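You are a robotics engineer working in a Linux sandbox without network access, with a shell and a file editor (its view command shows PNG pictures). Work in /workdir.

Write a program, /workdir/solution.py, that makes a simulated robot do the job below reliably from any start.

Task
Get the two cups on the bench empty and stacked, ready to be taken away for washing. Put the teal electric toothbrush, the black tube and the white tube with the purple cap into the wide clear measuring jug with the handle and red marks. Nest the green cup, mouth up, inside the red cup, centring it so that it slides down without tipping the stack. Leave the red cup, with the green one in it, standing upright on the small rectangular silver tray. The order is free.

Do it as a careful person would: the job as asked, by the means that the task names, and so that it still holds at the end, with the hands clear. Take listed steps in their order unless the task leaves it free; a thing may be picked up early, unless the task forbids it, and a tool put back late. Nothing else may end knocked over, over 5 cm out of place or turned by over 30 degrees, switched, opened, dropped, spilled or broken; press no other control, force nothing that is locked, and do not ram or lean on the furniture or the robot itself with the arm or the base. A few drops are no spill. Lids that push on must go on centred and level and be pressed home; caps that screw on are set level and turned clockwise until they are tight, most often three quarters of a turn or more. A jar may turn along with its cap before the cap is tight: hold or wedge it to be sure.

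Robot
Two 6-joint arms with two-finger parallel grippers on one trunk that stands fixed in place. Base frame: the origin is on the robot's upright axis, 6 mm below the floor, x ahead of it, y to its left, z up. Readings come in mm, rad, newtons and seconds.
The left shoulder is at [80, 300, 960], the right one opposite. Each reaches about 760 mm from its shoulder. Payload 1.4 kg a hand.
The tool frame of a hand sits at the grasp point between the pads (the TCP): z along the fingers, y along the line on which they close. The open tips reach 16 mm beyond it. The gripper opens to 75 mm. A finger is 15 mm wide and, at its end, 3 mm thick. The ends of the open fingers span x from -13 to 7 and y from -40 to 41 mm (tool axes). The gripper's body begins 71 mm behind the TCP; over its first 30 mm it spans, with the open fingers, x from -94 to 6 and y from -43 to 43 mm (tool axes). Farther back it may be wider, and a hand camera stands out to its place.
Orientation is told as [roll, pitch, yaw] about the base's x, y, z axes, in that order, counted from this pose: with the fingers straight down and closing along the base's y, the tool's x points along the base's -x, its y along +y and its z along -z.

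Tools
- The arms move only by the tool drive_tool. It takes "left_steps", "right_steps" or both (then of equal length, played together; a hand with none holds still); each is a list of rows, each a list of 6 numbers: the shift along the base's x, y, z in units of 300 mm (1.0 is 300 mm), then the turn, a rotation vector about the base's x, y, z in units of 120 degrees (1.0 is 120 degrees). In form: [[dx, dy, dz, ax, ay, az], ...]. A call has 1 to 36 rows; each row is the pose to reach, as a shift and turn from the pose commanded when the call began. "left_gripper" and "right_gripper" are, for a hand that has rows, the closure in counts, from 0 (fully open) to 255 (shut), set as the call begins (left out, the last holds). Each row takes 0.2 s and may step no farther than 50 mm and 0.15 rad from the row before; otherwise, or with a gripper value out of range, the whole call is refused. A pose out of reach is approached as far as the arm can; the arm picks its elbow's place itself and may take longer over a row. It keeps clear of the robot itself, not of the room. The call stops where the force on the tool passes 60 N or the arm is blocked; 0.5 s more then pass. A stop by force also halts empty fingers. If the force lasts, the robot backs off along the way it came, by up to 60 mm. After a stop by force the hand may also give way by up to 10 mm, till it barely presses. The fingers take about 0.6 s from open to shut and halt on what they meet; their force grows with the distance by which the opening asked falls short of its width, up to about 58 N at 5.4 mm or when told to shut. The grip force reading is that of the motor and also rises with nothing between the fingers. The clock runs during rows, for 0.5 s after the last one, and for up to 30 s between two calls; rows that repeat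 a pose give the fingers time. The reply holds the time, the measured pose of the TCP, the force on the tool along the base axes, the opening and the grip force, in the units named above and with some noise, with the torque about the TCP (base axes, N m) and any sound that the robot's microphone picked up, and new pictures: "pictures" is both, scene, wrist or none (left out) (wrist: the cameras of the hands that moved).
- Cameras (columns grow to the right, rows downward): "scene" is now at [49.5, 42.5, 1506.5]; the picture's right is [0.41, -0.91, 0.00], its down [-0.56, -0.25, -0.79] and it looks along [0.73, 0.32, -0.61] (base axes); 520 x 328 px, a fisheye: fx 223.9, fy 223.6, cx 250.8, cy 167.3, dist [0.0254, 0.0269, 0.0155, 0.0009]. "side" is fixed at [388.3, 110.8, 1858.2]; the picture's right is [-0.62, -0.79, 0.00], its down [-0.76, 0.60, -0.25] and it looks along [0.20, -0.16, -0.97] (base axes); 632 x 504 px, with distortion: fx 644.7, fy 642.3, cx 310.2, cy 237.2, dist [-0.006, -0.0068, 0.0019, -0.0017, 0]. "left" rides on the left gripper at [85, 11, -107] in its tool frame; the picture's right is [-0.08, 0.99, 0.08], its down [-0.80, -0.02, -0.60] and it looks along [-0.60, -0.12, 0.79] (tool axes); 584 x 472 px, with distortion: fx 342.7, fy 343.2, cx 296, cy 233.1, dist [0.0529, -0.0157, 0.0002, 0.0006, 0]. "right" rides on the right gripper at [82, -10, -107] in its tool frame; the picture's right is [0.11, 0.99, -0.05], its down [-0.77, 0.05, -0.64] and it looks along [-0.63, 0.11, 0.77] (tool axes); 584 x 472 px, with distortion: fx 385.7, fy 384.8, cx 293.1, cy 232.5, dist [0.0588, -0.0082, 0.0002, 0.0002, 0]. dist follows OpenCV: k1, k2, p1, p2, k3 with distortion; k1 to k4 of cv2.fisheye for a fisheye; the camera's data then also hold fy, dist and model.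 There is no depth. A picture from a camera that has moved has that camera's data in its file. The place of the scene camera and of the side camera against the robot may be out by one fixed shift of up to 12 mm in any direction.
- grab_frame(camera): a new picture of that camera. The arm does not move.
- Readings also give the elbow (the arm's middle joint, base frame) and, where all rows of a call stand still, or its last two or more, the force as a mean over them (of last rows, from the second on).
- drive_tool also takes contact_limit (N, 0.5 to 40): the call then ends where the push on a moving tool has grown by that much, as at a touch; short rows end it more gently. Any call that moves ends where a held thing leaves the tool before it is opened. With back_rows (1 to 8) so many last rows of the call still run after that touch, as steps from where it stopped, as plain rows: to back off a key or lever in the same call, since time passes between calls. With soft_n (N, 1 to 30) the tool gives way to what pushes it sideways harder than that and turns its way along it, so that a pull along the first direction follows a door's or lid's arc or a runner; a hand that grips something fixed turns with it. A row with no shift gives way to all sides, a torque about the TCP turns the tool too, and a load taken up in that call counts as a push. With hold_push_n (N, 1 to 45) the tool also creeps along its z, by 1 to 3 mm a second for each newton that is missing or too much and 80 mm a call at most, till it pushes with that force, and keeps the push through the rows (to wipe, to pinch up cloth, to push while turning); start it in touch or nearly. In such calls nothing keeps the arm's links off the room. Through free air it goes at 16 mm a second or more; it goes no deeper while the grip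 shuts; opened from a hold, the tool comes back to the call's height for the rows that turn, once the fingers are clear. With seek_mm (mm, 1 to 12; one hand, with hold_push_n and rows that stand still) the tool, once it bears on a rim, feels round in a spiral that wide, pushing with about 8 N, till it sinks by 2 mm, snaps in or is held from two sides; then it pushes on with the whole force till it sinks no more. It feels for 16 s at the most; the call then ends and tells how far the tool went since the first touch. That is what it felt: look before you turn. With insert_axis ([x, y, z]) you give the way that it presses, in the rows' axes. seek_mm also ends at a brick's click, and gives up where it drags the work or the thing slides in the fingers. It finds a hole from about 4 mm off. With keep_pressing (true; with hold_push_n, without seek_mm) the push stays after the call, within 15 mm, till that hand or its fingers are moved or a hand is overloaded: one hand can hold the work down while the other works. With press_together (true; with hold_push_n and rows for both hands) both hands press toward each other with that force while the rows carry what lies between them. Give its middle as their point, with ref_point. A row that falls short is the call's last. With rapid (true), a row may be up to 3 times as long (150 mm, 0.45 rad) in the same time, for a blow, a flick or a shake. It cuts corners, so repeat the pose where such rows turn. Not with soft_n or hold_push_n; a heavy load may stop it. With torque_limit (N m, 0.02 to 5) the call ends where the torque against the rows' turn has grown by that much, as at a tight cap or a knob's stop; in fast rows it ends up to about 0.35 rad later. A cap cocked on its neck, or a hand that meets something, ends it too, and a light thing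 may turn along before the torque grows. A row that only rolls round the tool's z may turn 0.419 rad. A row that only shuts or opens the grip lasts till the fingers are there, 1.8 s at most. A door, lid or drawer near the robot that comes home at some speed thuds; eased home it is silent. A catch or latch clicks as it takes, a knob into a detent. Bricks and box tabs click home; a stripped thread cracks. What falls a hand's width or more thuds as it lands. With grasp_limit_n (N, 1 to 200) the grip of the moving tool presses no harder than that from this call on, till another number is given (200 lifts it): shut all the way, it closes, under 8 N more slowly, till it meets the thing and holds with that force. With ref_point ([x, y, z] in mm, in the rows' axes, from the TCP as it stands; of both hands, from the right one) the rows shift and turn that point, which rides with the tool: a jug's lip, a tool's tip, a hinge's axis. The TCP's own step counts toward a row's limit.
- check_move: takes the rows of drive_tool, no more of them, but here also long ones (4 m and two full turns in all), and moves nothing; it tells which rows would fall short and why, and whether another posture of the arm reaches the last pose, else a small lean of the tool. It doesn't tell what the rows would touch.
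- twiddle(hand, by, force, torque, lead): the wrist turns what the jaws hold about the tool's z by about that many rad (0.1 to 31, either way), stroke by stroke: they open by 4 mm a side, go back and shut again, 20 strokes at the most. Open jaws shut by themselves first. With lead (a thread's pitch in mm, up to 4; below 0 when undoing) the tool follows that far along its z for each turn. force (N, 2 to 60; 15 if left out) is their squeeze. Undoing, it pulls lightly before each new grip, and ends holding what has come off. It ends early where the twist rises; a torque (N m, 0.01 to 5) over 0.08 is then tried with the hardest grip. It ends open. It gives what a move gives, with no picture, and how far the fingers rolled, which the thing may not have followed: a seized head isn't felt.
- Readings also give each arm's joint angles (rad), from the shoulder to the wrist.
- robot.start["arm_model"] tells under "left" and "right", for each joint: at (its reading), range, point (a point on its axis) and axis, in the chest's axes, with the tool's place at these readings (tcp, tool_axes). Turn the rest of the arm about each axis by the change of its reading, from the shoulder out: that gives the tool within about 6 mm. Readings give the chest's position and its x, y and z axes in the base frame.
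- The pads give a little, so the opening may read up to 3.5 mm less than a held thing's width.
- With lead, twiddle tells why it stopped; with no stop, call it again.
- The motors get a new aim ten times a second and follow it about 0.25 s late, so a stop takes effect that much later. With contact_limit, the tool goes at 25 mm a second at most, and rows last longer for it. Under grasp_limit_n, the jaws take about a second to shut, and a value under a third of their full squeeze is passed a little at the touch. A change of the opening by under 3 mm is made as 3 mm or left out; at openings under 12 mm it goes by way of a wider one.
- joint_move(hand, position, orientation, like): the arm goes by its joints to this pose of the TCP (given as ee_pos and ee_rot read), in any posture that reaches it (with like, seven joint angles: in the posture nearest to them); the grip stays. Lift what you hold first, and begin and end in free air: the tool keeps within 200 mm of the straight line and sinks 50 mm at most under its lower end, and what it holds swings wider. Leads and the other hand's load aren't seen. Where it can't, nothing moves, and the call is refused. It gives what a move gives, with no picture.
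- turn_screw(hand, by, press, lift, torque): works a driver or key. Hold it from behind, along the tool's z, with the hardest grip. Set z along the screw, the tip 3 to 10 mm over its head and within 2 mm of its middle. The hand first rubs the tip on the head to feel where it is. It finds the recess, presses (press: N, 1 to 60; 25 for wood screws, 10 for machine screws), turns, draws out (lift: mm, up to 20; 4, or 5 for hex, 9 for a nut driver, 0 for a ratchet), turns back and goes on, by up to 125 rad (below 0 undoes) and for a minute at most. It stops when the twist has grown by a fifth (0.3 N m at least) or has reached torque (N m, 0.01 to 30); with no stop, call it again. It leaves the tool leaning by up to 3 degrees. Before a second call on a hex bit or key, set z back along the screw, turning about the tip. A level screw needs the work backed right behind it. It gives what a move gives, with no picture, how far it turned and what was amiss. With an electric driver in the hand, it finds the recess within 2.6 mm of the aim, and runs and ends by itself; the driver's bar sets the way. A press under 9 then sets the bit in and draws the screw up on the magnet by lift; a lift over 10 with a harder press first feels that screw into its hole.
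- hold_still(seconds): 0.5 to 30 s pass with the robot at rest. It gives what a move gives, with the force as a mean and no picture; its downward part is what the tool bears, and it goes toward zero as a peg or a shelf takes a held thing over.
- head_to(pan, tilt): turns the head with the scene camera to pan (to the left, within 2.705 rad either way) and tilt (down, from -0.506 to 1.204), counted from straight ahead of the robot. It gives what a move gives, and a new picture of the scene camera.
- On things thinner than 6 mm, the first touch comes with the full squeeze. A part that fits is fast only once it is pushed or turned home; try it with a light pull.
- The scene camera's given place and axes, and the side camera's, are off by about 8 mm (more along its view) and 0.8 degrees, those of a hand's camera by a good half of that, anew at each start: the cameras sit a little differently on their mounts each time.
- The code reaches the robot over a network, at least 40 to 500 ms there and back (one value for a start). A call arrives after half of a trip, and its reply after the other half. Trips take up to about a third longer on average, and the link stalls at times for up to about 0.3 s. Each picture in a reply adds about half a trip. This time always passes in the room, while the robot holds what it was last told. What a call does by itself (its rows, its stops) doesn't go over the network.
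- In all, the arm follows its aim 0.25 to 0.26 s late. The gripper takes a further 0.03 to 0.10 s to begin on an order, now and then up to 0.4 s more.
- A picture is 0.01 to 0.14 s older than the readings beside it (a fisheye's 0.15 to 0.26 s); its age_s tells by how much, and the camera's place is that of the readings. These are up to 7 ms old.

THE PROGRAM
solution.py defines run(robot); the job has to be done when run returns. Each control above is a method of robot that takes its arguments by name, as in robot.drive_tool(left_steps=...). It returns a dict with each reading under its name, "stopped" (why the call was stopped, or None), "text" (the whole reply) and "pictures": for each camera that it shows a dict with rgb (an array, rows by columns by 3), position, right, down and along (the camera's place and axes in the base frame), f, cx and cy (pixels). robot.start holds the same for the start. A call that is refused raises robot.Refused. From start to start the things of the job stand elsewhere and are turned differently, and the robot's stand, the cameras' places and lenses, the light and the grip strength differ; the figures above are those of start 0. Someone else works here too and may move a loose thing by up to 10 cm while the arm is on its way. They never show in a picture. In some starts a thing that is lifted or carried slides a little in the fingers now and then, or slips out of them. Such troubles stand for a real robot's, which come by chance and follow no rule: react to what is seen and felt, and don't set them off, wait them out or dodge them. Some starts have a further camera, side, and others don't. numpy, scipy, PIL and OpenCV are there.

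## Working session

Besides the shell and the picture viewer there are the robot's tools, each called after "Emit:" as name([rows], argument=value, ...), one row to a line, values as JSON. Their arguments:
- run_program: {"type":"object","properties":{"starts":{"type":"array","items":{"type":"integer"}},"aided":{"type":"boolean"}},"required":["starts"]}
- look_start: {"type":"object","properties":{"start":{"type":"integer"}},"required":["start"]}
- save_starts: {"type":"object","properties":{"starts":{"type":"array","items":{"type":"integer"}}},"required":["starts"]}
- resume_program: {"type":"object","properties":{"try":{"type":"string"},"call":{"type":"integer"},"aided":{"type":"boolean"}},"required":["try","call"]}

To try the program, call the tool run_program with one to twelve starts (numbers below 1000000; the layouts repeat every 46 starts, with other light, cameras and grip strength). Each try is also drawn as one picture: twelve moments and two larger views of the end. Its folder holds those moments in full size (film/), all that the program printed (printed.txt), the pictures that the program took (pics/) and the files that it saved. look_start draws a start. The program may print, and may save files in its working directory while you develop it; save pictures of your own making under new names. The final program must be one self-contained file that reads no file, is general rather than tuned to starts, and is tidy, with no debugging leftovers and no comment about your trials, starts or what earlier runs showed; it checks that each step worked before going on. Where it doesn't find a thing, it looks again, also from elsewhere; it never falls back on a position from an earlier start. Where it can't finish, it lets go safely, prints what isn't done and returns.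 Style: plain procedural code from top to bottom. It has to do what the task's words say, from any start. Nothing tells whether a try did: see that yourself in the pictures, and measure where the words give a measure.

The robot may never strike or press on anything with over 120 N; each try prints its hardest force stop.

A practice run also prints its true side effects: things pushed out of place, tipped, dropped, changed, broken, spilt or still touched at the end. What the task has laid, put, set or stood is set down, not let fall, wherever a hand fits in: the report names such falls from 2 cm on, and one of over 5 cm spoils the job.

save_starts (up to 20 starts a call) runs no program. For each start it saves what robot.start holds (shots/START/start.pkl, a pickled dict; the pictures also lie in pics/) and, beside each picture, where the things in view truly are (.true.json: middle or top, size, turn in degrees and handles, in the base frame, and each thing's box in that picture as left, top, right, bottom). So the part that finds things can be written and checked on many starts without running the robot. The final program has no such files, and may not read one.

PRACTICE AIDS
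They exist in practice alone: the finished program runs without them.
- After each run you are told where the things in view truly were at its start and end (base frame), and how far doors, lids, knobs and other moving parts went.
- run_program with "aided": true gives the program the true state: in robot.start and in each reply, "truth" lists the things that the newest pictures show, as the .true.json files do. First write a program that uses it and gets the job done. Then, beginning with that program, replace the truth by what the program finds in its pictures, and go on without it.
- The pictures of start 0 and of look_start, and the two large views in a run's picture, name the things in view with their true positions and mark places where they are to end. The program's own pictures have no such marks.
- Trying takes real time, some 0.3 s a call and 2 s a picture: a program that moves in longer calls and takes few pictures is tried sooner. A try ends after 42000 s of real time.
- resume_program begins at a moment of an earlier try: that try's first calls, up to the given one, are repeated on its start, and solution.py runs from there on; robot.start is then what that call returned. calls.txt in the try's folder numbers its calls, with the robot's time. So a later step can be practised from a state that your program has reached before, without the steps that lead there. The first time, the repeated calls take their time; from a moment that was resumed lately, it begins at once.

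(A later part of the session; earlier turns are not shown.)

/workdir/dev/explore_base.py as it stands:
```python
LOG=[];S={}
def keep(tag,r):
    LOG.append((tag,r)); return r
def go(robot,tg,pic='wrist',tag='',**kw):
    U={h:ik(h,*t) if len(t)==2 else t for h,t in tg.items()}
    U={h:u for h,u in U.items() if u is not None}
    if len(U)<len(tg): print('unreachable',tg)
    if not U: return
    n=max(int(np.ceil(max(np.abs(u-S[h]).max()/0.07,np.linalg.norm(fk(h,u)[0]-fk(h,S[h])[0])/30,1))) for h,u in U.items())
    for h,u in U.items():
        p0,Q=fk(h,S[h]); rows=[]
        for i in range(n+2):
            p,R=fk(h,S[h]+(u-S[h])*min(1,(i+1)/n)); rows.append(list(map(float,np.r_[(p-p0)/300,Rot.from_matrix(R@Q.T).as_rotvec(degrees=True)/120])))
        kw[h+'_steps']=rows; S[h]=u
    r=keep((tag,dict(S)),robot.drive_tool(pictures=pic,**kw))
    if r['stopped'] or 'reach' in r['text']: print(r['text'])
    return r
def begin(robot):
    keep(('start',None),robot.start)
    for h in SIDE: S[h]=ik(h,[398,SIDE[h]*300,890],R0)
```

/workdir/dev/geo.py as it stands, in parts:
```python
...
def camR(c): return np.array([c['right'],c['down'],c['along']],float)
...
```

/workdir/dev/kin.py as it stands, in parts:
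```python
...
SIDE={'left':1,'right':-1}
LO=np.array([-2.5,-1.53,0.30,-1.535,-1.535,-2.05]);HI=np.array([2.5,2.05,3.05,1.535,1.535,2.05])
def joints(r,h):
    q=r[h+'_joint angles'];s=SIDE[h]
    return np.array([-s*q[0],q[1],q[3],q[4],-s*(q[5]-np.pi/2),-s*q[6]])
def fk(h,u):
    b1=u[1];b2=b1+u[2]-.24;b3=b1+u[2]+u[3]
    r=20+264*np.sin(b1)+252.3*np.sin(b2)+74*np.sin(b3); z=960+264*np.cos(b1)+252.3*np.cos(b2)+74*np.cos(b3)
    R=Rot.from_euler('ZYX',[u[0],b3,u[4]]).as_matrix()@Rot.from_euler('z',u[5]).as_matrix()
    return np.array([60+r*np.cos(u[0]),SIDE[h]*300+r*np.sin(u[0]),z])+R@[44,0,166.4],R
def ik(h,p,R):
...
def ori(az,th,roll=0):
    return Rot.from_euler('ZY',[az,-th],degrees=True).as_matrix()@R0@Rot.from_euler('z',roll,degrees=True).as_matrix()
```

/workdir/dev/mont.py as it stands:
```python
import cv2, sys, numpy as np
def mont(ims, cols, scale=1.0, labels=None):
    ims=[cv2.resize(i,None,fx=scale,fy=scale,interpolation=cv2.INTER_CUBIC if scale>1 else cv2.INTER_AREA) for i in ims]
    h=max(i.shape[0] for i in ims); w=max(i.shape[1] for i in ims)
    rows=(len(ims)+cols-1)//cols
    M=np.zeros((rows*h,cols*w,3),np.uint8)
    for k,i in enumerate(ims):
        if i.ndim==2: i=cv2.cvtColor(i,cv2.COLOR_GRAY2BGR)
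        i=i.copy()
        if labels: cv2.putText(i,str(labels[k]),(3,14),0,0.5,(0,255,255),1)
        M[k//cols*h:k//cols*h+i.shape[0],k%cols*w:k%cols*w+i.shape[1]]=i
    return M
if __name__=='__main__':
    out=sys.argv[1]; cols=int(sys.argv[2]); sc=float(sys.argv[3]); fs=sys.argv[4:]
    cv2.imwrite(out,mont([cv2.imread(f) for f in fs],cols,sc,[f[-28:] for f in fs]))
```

```bash
cd /workdir && cat > dev/errfit.py <<'E'
import sys,time
from geo import *; from kin import *
np.set_printoptions(precision=1,suppress=True,linewidth=180)
def axes(h,u):
    b1=u[1];b2=b1+u[2]-.24;b3=b1+u[2]+u[3]; e=np.array([np.cos(u[0]),np.sin(u[0]),0]);n=np.array([-e[1],e[0],0]);Z=np.array([0,0,1.])
    d=lambda b:np.sin(b)*e+np.cos(b)*Z
    p0=np.array([60,300.*SIDE[h],960]);p1=p0+20*e;p2=p1+264*d(b1);p3=p2+252.3*d(b2);p4=p3+74*d(b3);p,R=fk(h,u)
    return np.array([Z,n,n,n,d(b3+np.pi/2),R[:,2]]),np.array([p0,p1,p2,p3,p4,p4]),p,R
def build(st,terms):
    L=pickle.load(open(f'runs/004_start{st}/log.pkl','rb'));R,t,X=pickle.load(open(f'runs/004_start{st}/ba.pkl','rb'))
    I=[(h,r) for h in SIDE for _,r in L[2:] if h in r.get('pictures',{})]
    A=[];Y=[];pu=None
    for k,(h,r) in enumerate(I):
        c=r['pictures'][h];cp=c['position'];u=joints(r,h);ax,pt,p,Q=axes(h,u)
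        Y.append(np.r_[Rot.from_matrix(R[k].T@camR(c)).as_rotvec(degrees=True),t[k]-cp])
        tw=lambda a,o:np.r_[a,np.cross(a,cp-o)*np.pi/180]
        J=np.array([tw(a,o) for a,o in zip(ax,pt)]).T
        ms=[(1.2,(pt[1]+pt[2])/2,1),(.9,(pt[2]+pt[3])/2,2),(.8,(pt[3]+pt[4])/2,3),(.75,pt[4]+80*Q[:,2],5)]
        tau=np.array([sum(m*np.cross(x-pt[j],[0,0,-9.81e-3])@ax[j] for m,x,l in ms if l>=j) for j in range(6)])
        sg=np.sign(u-pu) if k and I[k-1][0]==h else np.zeros(6);pu=u
        B={'cam':(np.c_[np.r_[Q,np.zeros((3,3))],np.r_[np.zeros((3,3)),Q]],[.3]*3+[3]*3),'joint':(J,[2]*6),'tool':(np.array([tw(a,p) for a in Q.T]).T,[3]*3),'grav':(J*tau,[.3,.3,.3,2,2,2]),'sgn':(J*np.tanh(tau/.05),[.5]*6),'dir':(J*sg,[.5]*6)}
        M=np.concatenate([B[x][0] for x in terms],1);sd=sum((B[x][1] for x in terms),[])
        G=np.c_[np.array([tw(a,[400,0,1000]) for a in np.eye(3)]).T,np.r_[np.zeros((3,3)),np.eye(3)],np.r_[0,0,0,(cp-[400,0,1000])/100]]
        A.append(np.c_[M*(h=='left'),M*(h!='left'),G])
    A=np.array(A);Y=np.array(Y);w=np.array([10,10,10,1,1,1.]);sd=np.array(sd*2+[5]*3+[30]*3+[5])
    Aw=(A*w[:,None]).reshape(-1,A.shape[2]);x=np.linalg.solve(Aw.T@Aw+np.diag(1/sd**2),Aw.T@(Y*w).ravel())
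    return x,Y-A@x,Y
if __name__=='__main__':
  for terms in (['cam','tool'],['cam','joint'],['cam','joint','tool'],['cam','joint','grav'],['cam','joint','sgn'],['cam','joint','dir'],['cam','joint','tool','grav','sgn','dir']):
    print(terms)
    for st in range(4):
        x,res,Y=build(st,terms); print('  ',np.array2string(res.std(0),precision=2), x if terms in(['cam','joint'],['cam','joint','tool']) else '')
E
time python3 dev/errfit.py
```

```text
['cam', 'tool']
   [0.29 0.29 0.18 1.15 0.95 0.9 ] 
   [0.64 0.36 0.24 3.03 1.53 2.37] 
   [0.4  0.42 0.27 1.72 1.39 1.08] 
   [0.87 0.56 0.2  1.69 1.44 2.49] 
['cam', 'joint']
   [0.05 0.13 0.13 0.53 0.6  0.53] [-0.4 -0.  -0.   0.7  3.1 -1.1 -0.2  0.4  0.1 -0.4  1.6  1.7  0.   0.2  0.1  1.5 -0.3 -0.3 -1.   0.2  0.3  1.  -0.8  4.8 -0.7 -1.2  1.7  3.8 -3.   4.  -0.2]
   [0.06 0.11 0.12 0.51 0.85 0.55] [  0.3  -0.3   0.1  -0.9  -1.8  -0.   -1.5   0.1   0.1  -3.5  -2.8   2.6   0.3  -0.   -0.1  -0.9   2.5   1.9  -1.    0.8   0.   -1.7  -1.2  -3.3  -0.6   2.5   0.2 -15.    4.
  -0.2  -0.8]
   [0.05 0.12 0.13 0.88 0.86 0.75] [ 0.1  0.  -0.  -7.5 -0.2  5.8  1.1  1.1  0.6  0.7  3.2 -0.2 -0.3  0.3 -0.1  4.3  2.  -3.1  0.2  0.9  0.5  0.5  0.1 -0.   0.4 -2.2  0.9  2.6  1.9  8.8  0.2]
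   [0.07 0.11 0.14 0.63 0.91 0.74] [ -0.    0.2  -0.   -5.2   3.7   2.5   2.2   0.2   0.3   0.7   1.9   2.4   0.2   0.    0.1   0.3  -4.2  -4.2   1.   -0.1   0.   -3.6  -1.9   1.6  -0.3   0.9  -0.2  -8.9 -12.1
  -1.   -1.4]
['cam', 'joint', 'tool']
   [0.05 0.13 0.13 0.55 0.6  0.54] [-0.1 -0.  -0.1  0.6  3.8 -1.1 -0.2  0.4  0.1 -0.4  1.6  1.4 -0.4 -0.   0.3 -0.   0.   0.   1.8  1.5 -0.1 -1.   0.2  0.3  1.  -0.8  1.9  0.   0.2  3.  -0.7 -1.2  1.7  3.8 -2.9
  4.  -0.2]
   [0.06 0.11 0.12 0.5  0.85 0.54] [  0.   -0.    0.   -1.5  -0.9  -0.4  -1.5   0.1   0.1  -3.5  -2.9   0.6   0.3  -0.3   2.1  -0.    0.   -0.   -1.1   0.4   1.8  -1.    0.7   0.   -1.6  -1.2  -1.    0.4  -0.
  -2.4  -0.6   2.5   0.2 -14.9   3.9  -0.4  -0.8]
   [0.05 0.13 0.13 0.88 0.85 0.75] [ 0.  -0.  -0.  -7.3 -0.4  5.9  1.1  1.1  0.6  0.7  3.2 -0.2  0.1  0.1 -0.1 -0.   0.  -0.   4.8  2.  -2.9  0.2  0.9  0.5  0.5  0.1  0.5 -0.3  0.2 -0.5  0.4 -2.2  0.9  2.6  1.9
  9.   0.2]
   [0.07 0.11 0.14 0.64 0.91 0.74] [ -0.1  -0.   -0.1  -4.8   4.    2.7   2.2   0.2   0.3   0.7   1.9   1.7   0.1   0.2   0.7   0.1  -0.    0.1   0.5  -3.3  -4.    1.   -0.1   0.   -3.6  -1.9  -0.2   0.2   0.1
   1.9  -0.3   0.9  -0.2  -8.9 -12.1  -1.   -1.4]
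['cam', 'joint', 'grav']
   [0.05 0.04 0.12 0.41 0.57 0.42] 
   [0.05 0.05 0.11 0.46 0.79 0.48] 
   [0.05 0.06 0.12 0.75 0.81 0.66] 
   [0.07 0.06 0.13 0.53 0.85 0.66] 
['cam', 'joint', 'sgn']
   [0.05 0.13 0.12 0.52 0.6  0.53] 
   [0.06 0.11 0.12 0.51 0.85 0.55] 
   [0.04 0.13 0.12 0.87 0.85 0.74] 
   [0.06 0.11 0.13 0.61 0.91 0.73] 
['cam', 'joint', 'dir']
   [0.03 0.12 0.08 0.49 0.36 0.5 ] 
   [0.06 0.1  0.07 0.48 0.51 0.53] 
   [0.04 0.11 0.08 0.83 0.58 0.75] 
   [0.05 0.11 0.1  0.63 0.69 0.69] 
['cam', 'joint', 'tool', 'grav', 'sgn', 'dir']
   [0.03 0.02 0.04 0.38 0.36 0.4 ] 
   [0.04 0.04 0.05 0.44 0.4  0.41] 
   [0.04 0.05 0.05 0.68 0.5  0.63] 
   [0.04 0.05 0.06 0.49 0.62 0.65] 
real	0m1.376s
user	0m1.878s
sys	0m0.257s
```

```bash
cd /workdir && cat > /tmp/t.py <<'E'
import sys; sys.path.insert(0,'dev')
from errfit import *
np.set_printoptions(precision=2)
for st in range(4):
    x,res,Y=build(st,['cam','joint','grav','dir'])
    for k in (0,24): print(x[k+6:k+12],x[k+12:k+18],x[k+18:k+24])
    print('      ',x[48:])
ims=[]
for st in (1,2,3):
    L=pickle.load(open(f'runs/004_start{st}/log.pkl','rb'))
    ims+=[L[6][1]['pictures'][h]['rgb'][::-1,::-1,::-1] for h in SIDE]
cv2.imwrite('/tmp/a.png',mont(ims[::2]+ims[1::2],3))
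E
python3 /tmp/t.py
```

```text
[-0.16  0.3  -0.18 -0.62  1.55  1.71] [0.   0.04 0.05 0.37 1.02 0.  ] [-0.13 -0.02 -0.02 -0.03 -0.05 -0.01]
[-1.03  0.06  0.32  0.8  -0.77  4.83] [0.   0.05 0.01 0.33 0.87 0.  ] [-0.14 -0.03 -0.01 -0.01 -0.05 -0.02]
       [-0.68 -1.49  1.75  3.92 -3.03  6.14 -0.12]
[-1.51 -0.13 -0.23 -3.7  -2.85  2.51] [0.   0.06 0.08 0.19 0.53 0.  ] [-0.14 -0.03 -0.03 -0.02 -0.03 -0.05]
[-0.92  0.82 -0.17 -1.76 -1.23 -3.24] [0.   0.03 0.04 0.18 0.71 0.  ] [-0.12 -0.03 -0.01 -0.   -0.04 -0.02]
       [ -0.6    2.18   0.17 -14.79   4.04   1.61  -0.68]
[ 1.07  1.18  0.51  0.53  3.14 -0.24] [ 0.    0.02  0.    0.35  0.65 -0.  ] [-0.13 -0.02  0.   -0.03 -0.05 -0.03]
[ 0.18  0.74  0.51  0.3   0.15 -0.01] [0.   0.05 0.   0.36 1.1  0.  ] [-0.15 -0.04 -0.01 -0.02 -0.04 -0.04]
       [ 0.37 -2.48  0.88  2.72  1.83 10.87  0.27]
[2.26 0.14 0.47 0.45 1.83 2.33] [ 0.    0.04 -0.03  0.44  1.02  0.  ] [-0.14 -0.03  0.    0.   -0.05 -0.03]
[ 1.04 -0.08 -0.38 -3.58 -2.01  1.68] [0.   0.04 0.07 0.05 1.24 0.  ] [-0.15 -0.03  0.   -0.01 -0.04 -0.04]
       [ -0.3    0.55  -0.29  -8.78 -12.67   1.09  -1.28]
```

View /tmp/a.png

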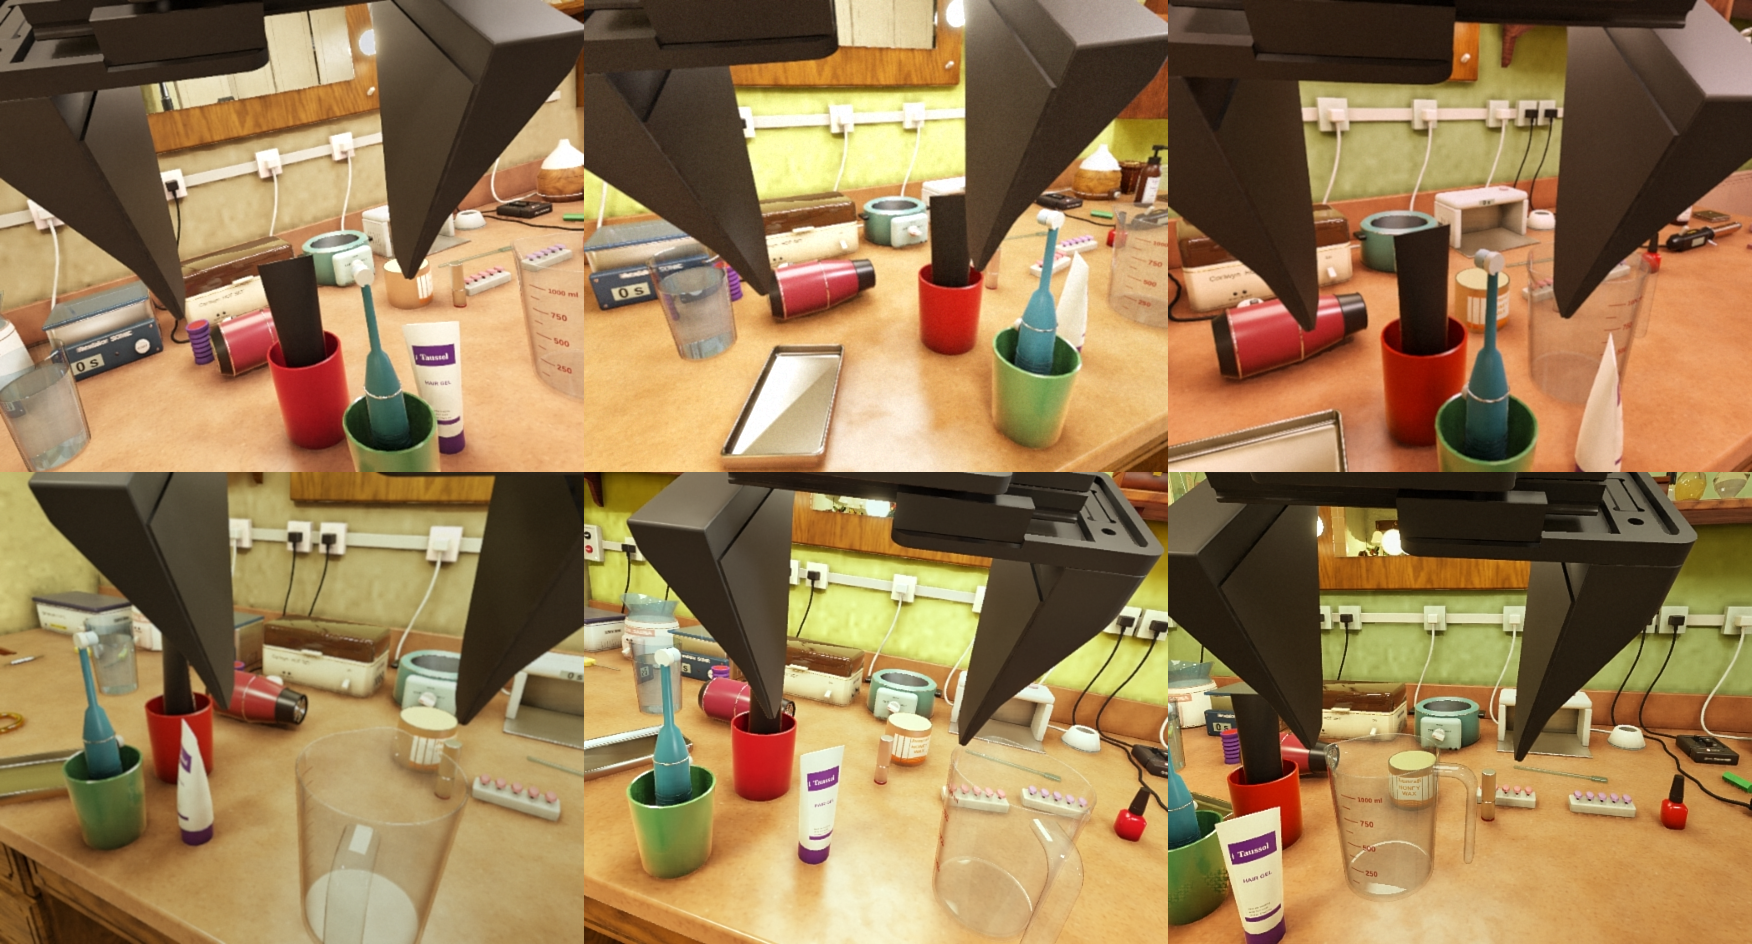

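```bash
cd /workdir && cat > dev/design.py <<'E'
from errfit import *
rng=np.random.default_rng(0)
CP=np.array([83,0,-105.]);CR=np.array([[0,1,0],[-.79,0,-.61],[-.61,0,.79]])
HP=np.array([[0,40,16],[0,-40,16],[-94,50,-71],[-94,-50,-71],[100,0,-95],[0,60,-70],[0,-60,-70],[-44,0,-200]])
G=np.array([[x,y,z] for x in range(480,760,55) for y in range(-420,400,60) for z in(825,960)],float)
def info(u):
    ax,pt,p,Q=axes('left',u);cp=p+Q@CP
    def J(c):
        tw=lambda a,o:np.r_[a,np.cross(a,c-o)*np.pi/180]
        j=np.array([tw(a,o) for a,o in zip(ax,pt)]).T
        g=np.c_[np.array([tw(a,[400,0,1000]) for a in np.eye(3)]).T,np.r_[np.zeros((3,3)),np.eye(3)],np.r_[0,0,0,(c-[400,0,1000])/100]]
        return j,g
    j,g=J(cp);A=np.c_[np.r_[Q,np.zeros((3,3))],np.r_[np.zeros((3,3)),Q],j,g]*np.array([10,10,10,1,1,1.])[:,None]
    j,g=J(p);B=np.c_[np.zeros((6,6)),j,g]
    q=(G-cp)@Q@CR.T;x=q[:,0]/q[:,2];y=q[:,1]/q[:,2]
    vis=(q[:,2]>0)&(abs(x)<.65)&(y>-.52)&((y<0)|((abs(x)<.22)&(y<.4)))&(q[:,2]<650)
    return A.T@A,B,vis,cp
C=[]
while len(C)<3000:
    s=[round(rng.uniform(250,650),-1),round(rng.uniform(0,520),-1),round(rng.uniform(950,1250),-1),5*rng.integers(-16,6),5*rng.integers(2,13),10*rng.integers(-9,10)]
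    R=ori(*s[3:]);u=ik('left',s[:3],R)
    if u is None or min((u-LO).min(),(HI-u).min())<.12 or u[2]<.75: continue
    P=s[:3]+HP@R.T
    if np.any((P[:,2]<1095)&(P[:,0]>380)) or P[:,1].min()<-50 or P[:,0].min()<190: continue
    I,B,v,cp=info(u)
    if v.sum()>45: C.append((s,u,I,v,cp))
W=[info(ik('left',p,ori(a,t)))[1] for p,a,t in[([530,20,920],-30,45),([660,20,920],-25,60),([620,220,920],-10,55),([600,300,1000],0,50)]]
def cost(S):
    H=sum(C[i][2] for i in S)+np.diag(1/np.array([.3]*3+[3]*3+[2]*6+[5]*3+[30]*3+[.3])**2);V=np.linalg.inv(H)
    e=np.mean([np.trace((B@V@B.T)[3:,3:]) for B in W])+20*(V[12,12]+V[13,13])
    v=sum(C[i][3]*1. for i in S).reshape(5,14,2);v=v[:,1:]+v[:,:0:-1]
    cp=np.array([C[i][4] for i in S]);d=np.linalg.norm(cp[:,None]-cp,axis=2)+np.eye(len(S))*1e3
    return e+3*np.mean(1/(v+.5))+np.sum(np.maximum(np.sort(d,1)[:,1]-190,0))/100+max(0,np.sort(abs(cp[:,1]))[1]-50)/50,e,v
S=list(rng.integers(0,len(C),8))
for it in range(3):
    for k in range(len(S)):
        S[k]=min([S[k]]+list(rng.integers(0,len(C),1500)),key=lambda i:cost(S[:k]+[i]+S[k+1:])[0])
print(cost(S)[:2]);print(cost(S)[2][:,:,0]);print(cost(S)[2][:,:,1])
for i in sorted(S,key=lambda i:C[i][0][1]): print([int(x) for x in C[i][0]],np.degrees(C[i][1]).round(),C[i][4].round(),C[i][3].sum())
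E
cd dev && OMP_NUM_THREADS=1 python3 design.py
```

```text
Traceback (most recent call last):
  File "/workdir/dev/design.py", line 37, in <module>
    S[k]=min([S[k]]+list(rng.integers(0,len(C),1500)),key=lambda i:cost(S[:k]+[i]+S[k+1:])[0])
         ~~~^^^^^^^^^^^^^^^^^^^^^^^^^^^^^^^^^^^^^^^^^^^^^^^^^^^^^^^^^^^^^^^^^^^^^^^^^^^^^^^^^^
  File "/workdir/dev/design.py", line 37, in <lambda>
    S[k]=min([S[k]]+list(rng.integers(0,len(C),1500)),key=lambda i:cost(S[:k]+[i]+S[k+1:])[0])
                                                                   ~~~~^^^^^^^^^^^^^^^^^^^
  File "/workdir/dev/design.py", line 31, in cost
    v=sum(C[i][3]*1. for i in S).reshape(5,14,2);v=v[:,1:]+v[:,:0:-1]
ValueError: cannot reshape array of size 168 into shape (5,14,2)
```

```bash
cd /workdir/dev && sed -i 's/reshape(5,14,2)/reshape(6,14,2)/' design.py && OMP_NUM_THREADS=1 python3 design.py
```

```text
(np.float64(2.356665423000243), np.float64(1.8864091042085587))
[[ 4.  4.  4.  4.  6.  7. 10.  7.  6.  4.  4.  4.  4.]
 [ 4.  6.  5.  6.  8.  8. 10.  8.  8.  6.  5.  6.  4.]
 [ 5.  6.  7.  8.  8.  9. 10.  9.  8.  8.  7.  6.  5.]
 [ 4.  6.  8.  9.  8.  9. 10.  9.  8.  9.  8.  6.  4.]
 [ 4.  6.  7.  8.  8.  8.  8.  8.  8.  8.  7.  6.  4.]
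 [ 4.  4.  5.  7.  8.  9.  6.  9.  8.  7.  5.  4.  4.]]
[[ 4.  4.  5.  6.  8. 10. 12. 10.  8.  6.  5.  4.  4.]
 [ 5.  5.  5.  5.  8.  9. 12.  9.  8.  5.  5.  5.  5.]
 [ 4.  4.  4.  7.  9.  8. 12.  8.  9.  7.  4.  4.  4.]
 [ 4.  4.  4.  7.  9.  9. 12.  9.  9.  7.  4.  4.  4.]
 [ 4.  4.  6.  7.  8.  9. 12.  9.  8.  7.  6.  4.  4.]
 [ 2.  4.  6.  7.  8. 10. 10. 10.  8.  7.  6.  4.  2.]]
[340, 0, 980, -30, 60, -90] [-47. -10. 142. -11. -15. -99.] [ 220.  -26. 1032.] 73
[320, 50, 1010, 25, 55, 0] [-62.  13.  91.  71. -55. -84.] [ 199.   -6. 1002.] 77
[400, 60, 1100, -15, 35, 90] [-47.  12.  73.  65. -18.  62.] [ 363.  156. 1186.] 68
[360, 80, 1050, 5, 20, 10] [-39.  20.  65.  81. -14. -32.] [ 246.   85. 1121.] 71
[430, 80, 1150, -80, 55, -90] [-11.  27.  50.  76.  50. -34.] [ 333.  150. 1210.] 69
[300, 250, 950, -70, 60, 0] [ 18. -13. 133.  56.  60.  86.] [255. 374. 931.] 56
[340, 380, 980, 10, 55, 50] [  9. -38. 148.  15.  -1.  49.] [214. 422. 997.] 51
[340, 460, 990, -40, 55, -60] [52. 16. 95. 71. 55. 34.] [ 210.  476. 1016.] 54
```

```bash
cd /workdir && cat > dev/explore2.py <<'E'
HOME=(390,290,1070,-25,22,0)
P=[(320,380,1000,10,50,50),(330,450,1040,-40,55,-50),(520,400,1190,-35,60,70),HOME,(430,100,1160,-80,57,-85),(330,20,1000,-30,55,-85),(310,60,1010,25,52,0),(350,80,1050,5,22,10),(390,70,1110,-15,37,85)]
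def mir(h,p):
    s=SIDE[h];return [p[0],s*p[1],p[2]],ori(s*p[3],p[4],s*p[5])
def run(robot):
    keep(('start',None),robot.start)
    for h in SIDE: S[h]=joints(robot.start,h)
    go(robot,{h:([310,300*SIDE[h],990],ori(0,0)) for h in SIDE},'none')
    go(robot,{h:mir(h,HOME) for h in SIDE},'none')
    keep(('head',None),robot.head_to(pan=0.0,tilt=0.85))
    if 'side' in robot.start['pictures']: keep(('side',None),robot.grab_frame(camera='side'))
    for h in SIDE:
        for p in P: go(robot,{h:mir(h,p)},tag='survey')
        go(robot,{h:mir(h,HOME)},'none')
    if abs(robot.start['left_ee_pos'][0]-396.8)<.01:
        go(robot,{'left':([400,200,1130],ori(-52,90,90))},'none')
        for roll,g in((0,0),(90,0),(-90,0),(-90,255),(-45,255)):
            R=ori(0,90,roll)
            go(robot,{'right':(np.array([500,-120,1130])+R@[44,0,0],R)},'wrist',tag='grip',right_gripper=g)
            keep(('gripview',None),robot.grab_frame(camera='left'))
        for g in (0,64,128,192,230,255):
            r=go(robot,{'right':S['right']},'none',right_gripper=g);r=robot.hold_still(seconds=1);print(g,r['right_finger_gap'],r['right_grip_force'])
    pickle.dump(LOG,open('log.pkl','wb'))
if __name__=='__main__':
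    HP=np.array([[0,40,16],[0,-40,16],[-94,50,-71],[-94,-50,-71],[100,0,-95],[0,60,-70],[0,-60,-70],[-44,0,-200]])
    U=[ik('left',[310,300,990],ori(0,0))]+[ik('left',*mir('left',p)) for p in [HOME]+P+[HOME]]
    for a,b in zip(U,U[1:]):
        Q=np.concatenate([(lambda p,R:p+HP@R.T)(*fk('left',a+(b-a)*t)) for t in np.linspace(0,1,20)])
        print(np.degrees(b).round(),np.maximum(Q[:,2]-1045,420-Q[:,0]).min().round(),Q[:,1].min().round(),Q[:,2].min().round())
    print(ik('left',[400,200,1130],ori(-52,90,90)),ik('right',[500,-120,1086],ori(0,90)))
E
cat dev/kin.py dev/explore_base.py dev/explore2.py > solution.py; python3 solution.py; df -h /workdir | tail -1
```

```text
[-0.  6. 77. 76.  9. 23.] 10.0 219.0 974.0
[ 10. -40. 140.  29.  -0.  50.] 10.0 219.0 966.0
[52. 12. 89. 82. 55. 43.] 56.0 270.0 966.0
[ 24.  15.  59.  65.  48. 110.] 2.0 353.0 1006.0
[-0.  6. 77. 76.  9. 23.] 10.0 219.0 1055.0
[ -8.  28.  46.  81.  53. -26.] 10.0 65.0 1055.0
[-45. -16. 136.   6. -12. -94.] 18.0 -25.0 958.0
[-61.  10.  94.  72. -52. -84.] 59.0 -38.0 946.0
[-41.  16.  70.  78. -16. -33.] 61.0 -18.0 990.0
[-48.   8.  76.  64. -19.  58.] 25.0 -17.0 1033.0
[-0.  6. 77. 76.  9. 23.] 10.0 -17.0 1051.0
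[ 0.0198902  -0.54643155  2.57925139 -0.46202351  0.92746141  1.57079633] [ 5.81905118e-01 -2.40310102e-03  2.19497556e+00 -6.21776131e-01
  5.81905118e-01  1.46081977e-16]
/dev/vda        252G  1.8G   80G   3% /
```

```bash
cd /workdir && sed -i 's/HOME=(390,290,1070,-25,22,0)/HOME=(365,290,1085,-25,25,0)/; s/(520,400,1190,-35,60,70)/(490,400,1200,-35,58,70)/' dev/explore2.py && cat dev/kin.py dev/explore_base.py dev/explore2.py > solution.py; python3 solution.py
```

```text
[ 1. -1. 81. 76. 11. 23.] 16.0 221.0 974.0
[ 10. -40. 140.  29.  -0.  50.] 32.0 221.0 966.0
[52. 12. 89. 82. 55. 43.] 56.0 270.0 966.0
[ 26.  12.  58.  72.  48. 113.] 9.0 352.0 1006.0
[ 1. -1. 81. 76. 11. 23.] 30.0 221.0 1070.0
[ -8.  28.  46.  81.  53. -26.] 27.0 65.0 1070.0
[-45. -16. 136.   6. -12. -94.] 18.0 -25.0 958.0
[-61.  10.  94.  72. -52. -84.] 59.0 -38.0 946.0
[-41.  16.  70.  78. -16. -33.] 61.0 -18.0 990.0
[-48.   8.  76.  64. -19.  58.] 25.0 -17.0 1033.0
[ 1. -1. 81. 76. 11. 23.] 27.0 -17.0 1061.0
[ 0.0198902  -0.54643155  2.57925139 -0.46202351  0.92746141  1.57079633] [ 5.81905118e-01 -2.40310102e-03  2.19497556e+00 -6.21776131e-01
  5.81905118e-01  1.46081977e-16]
```

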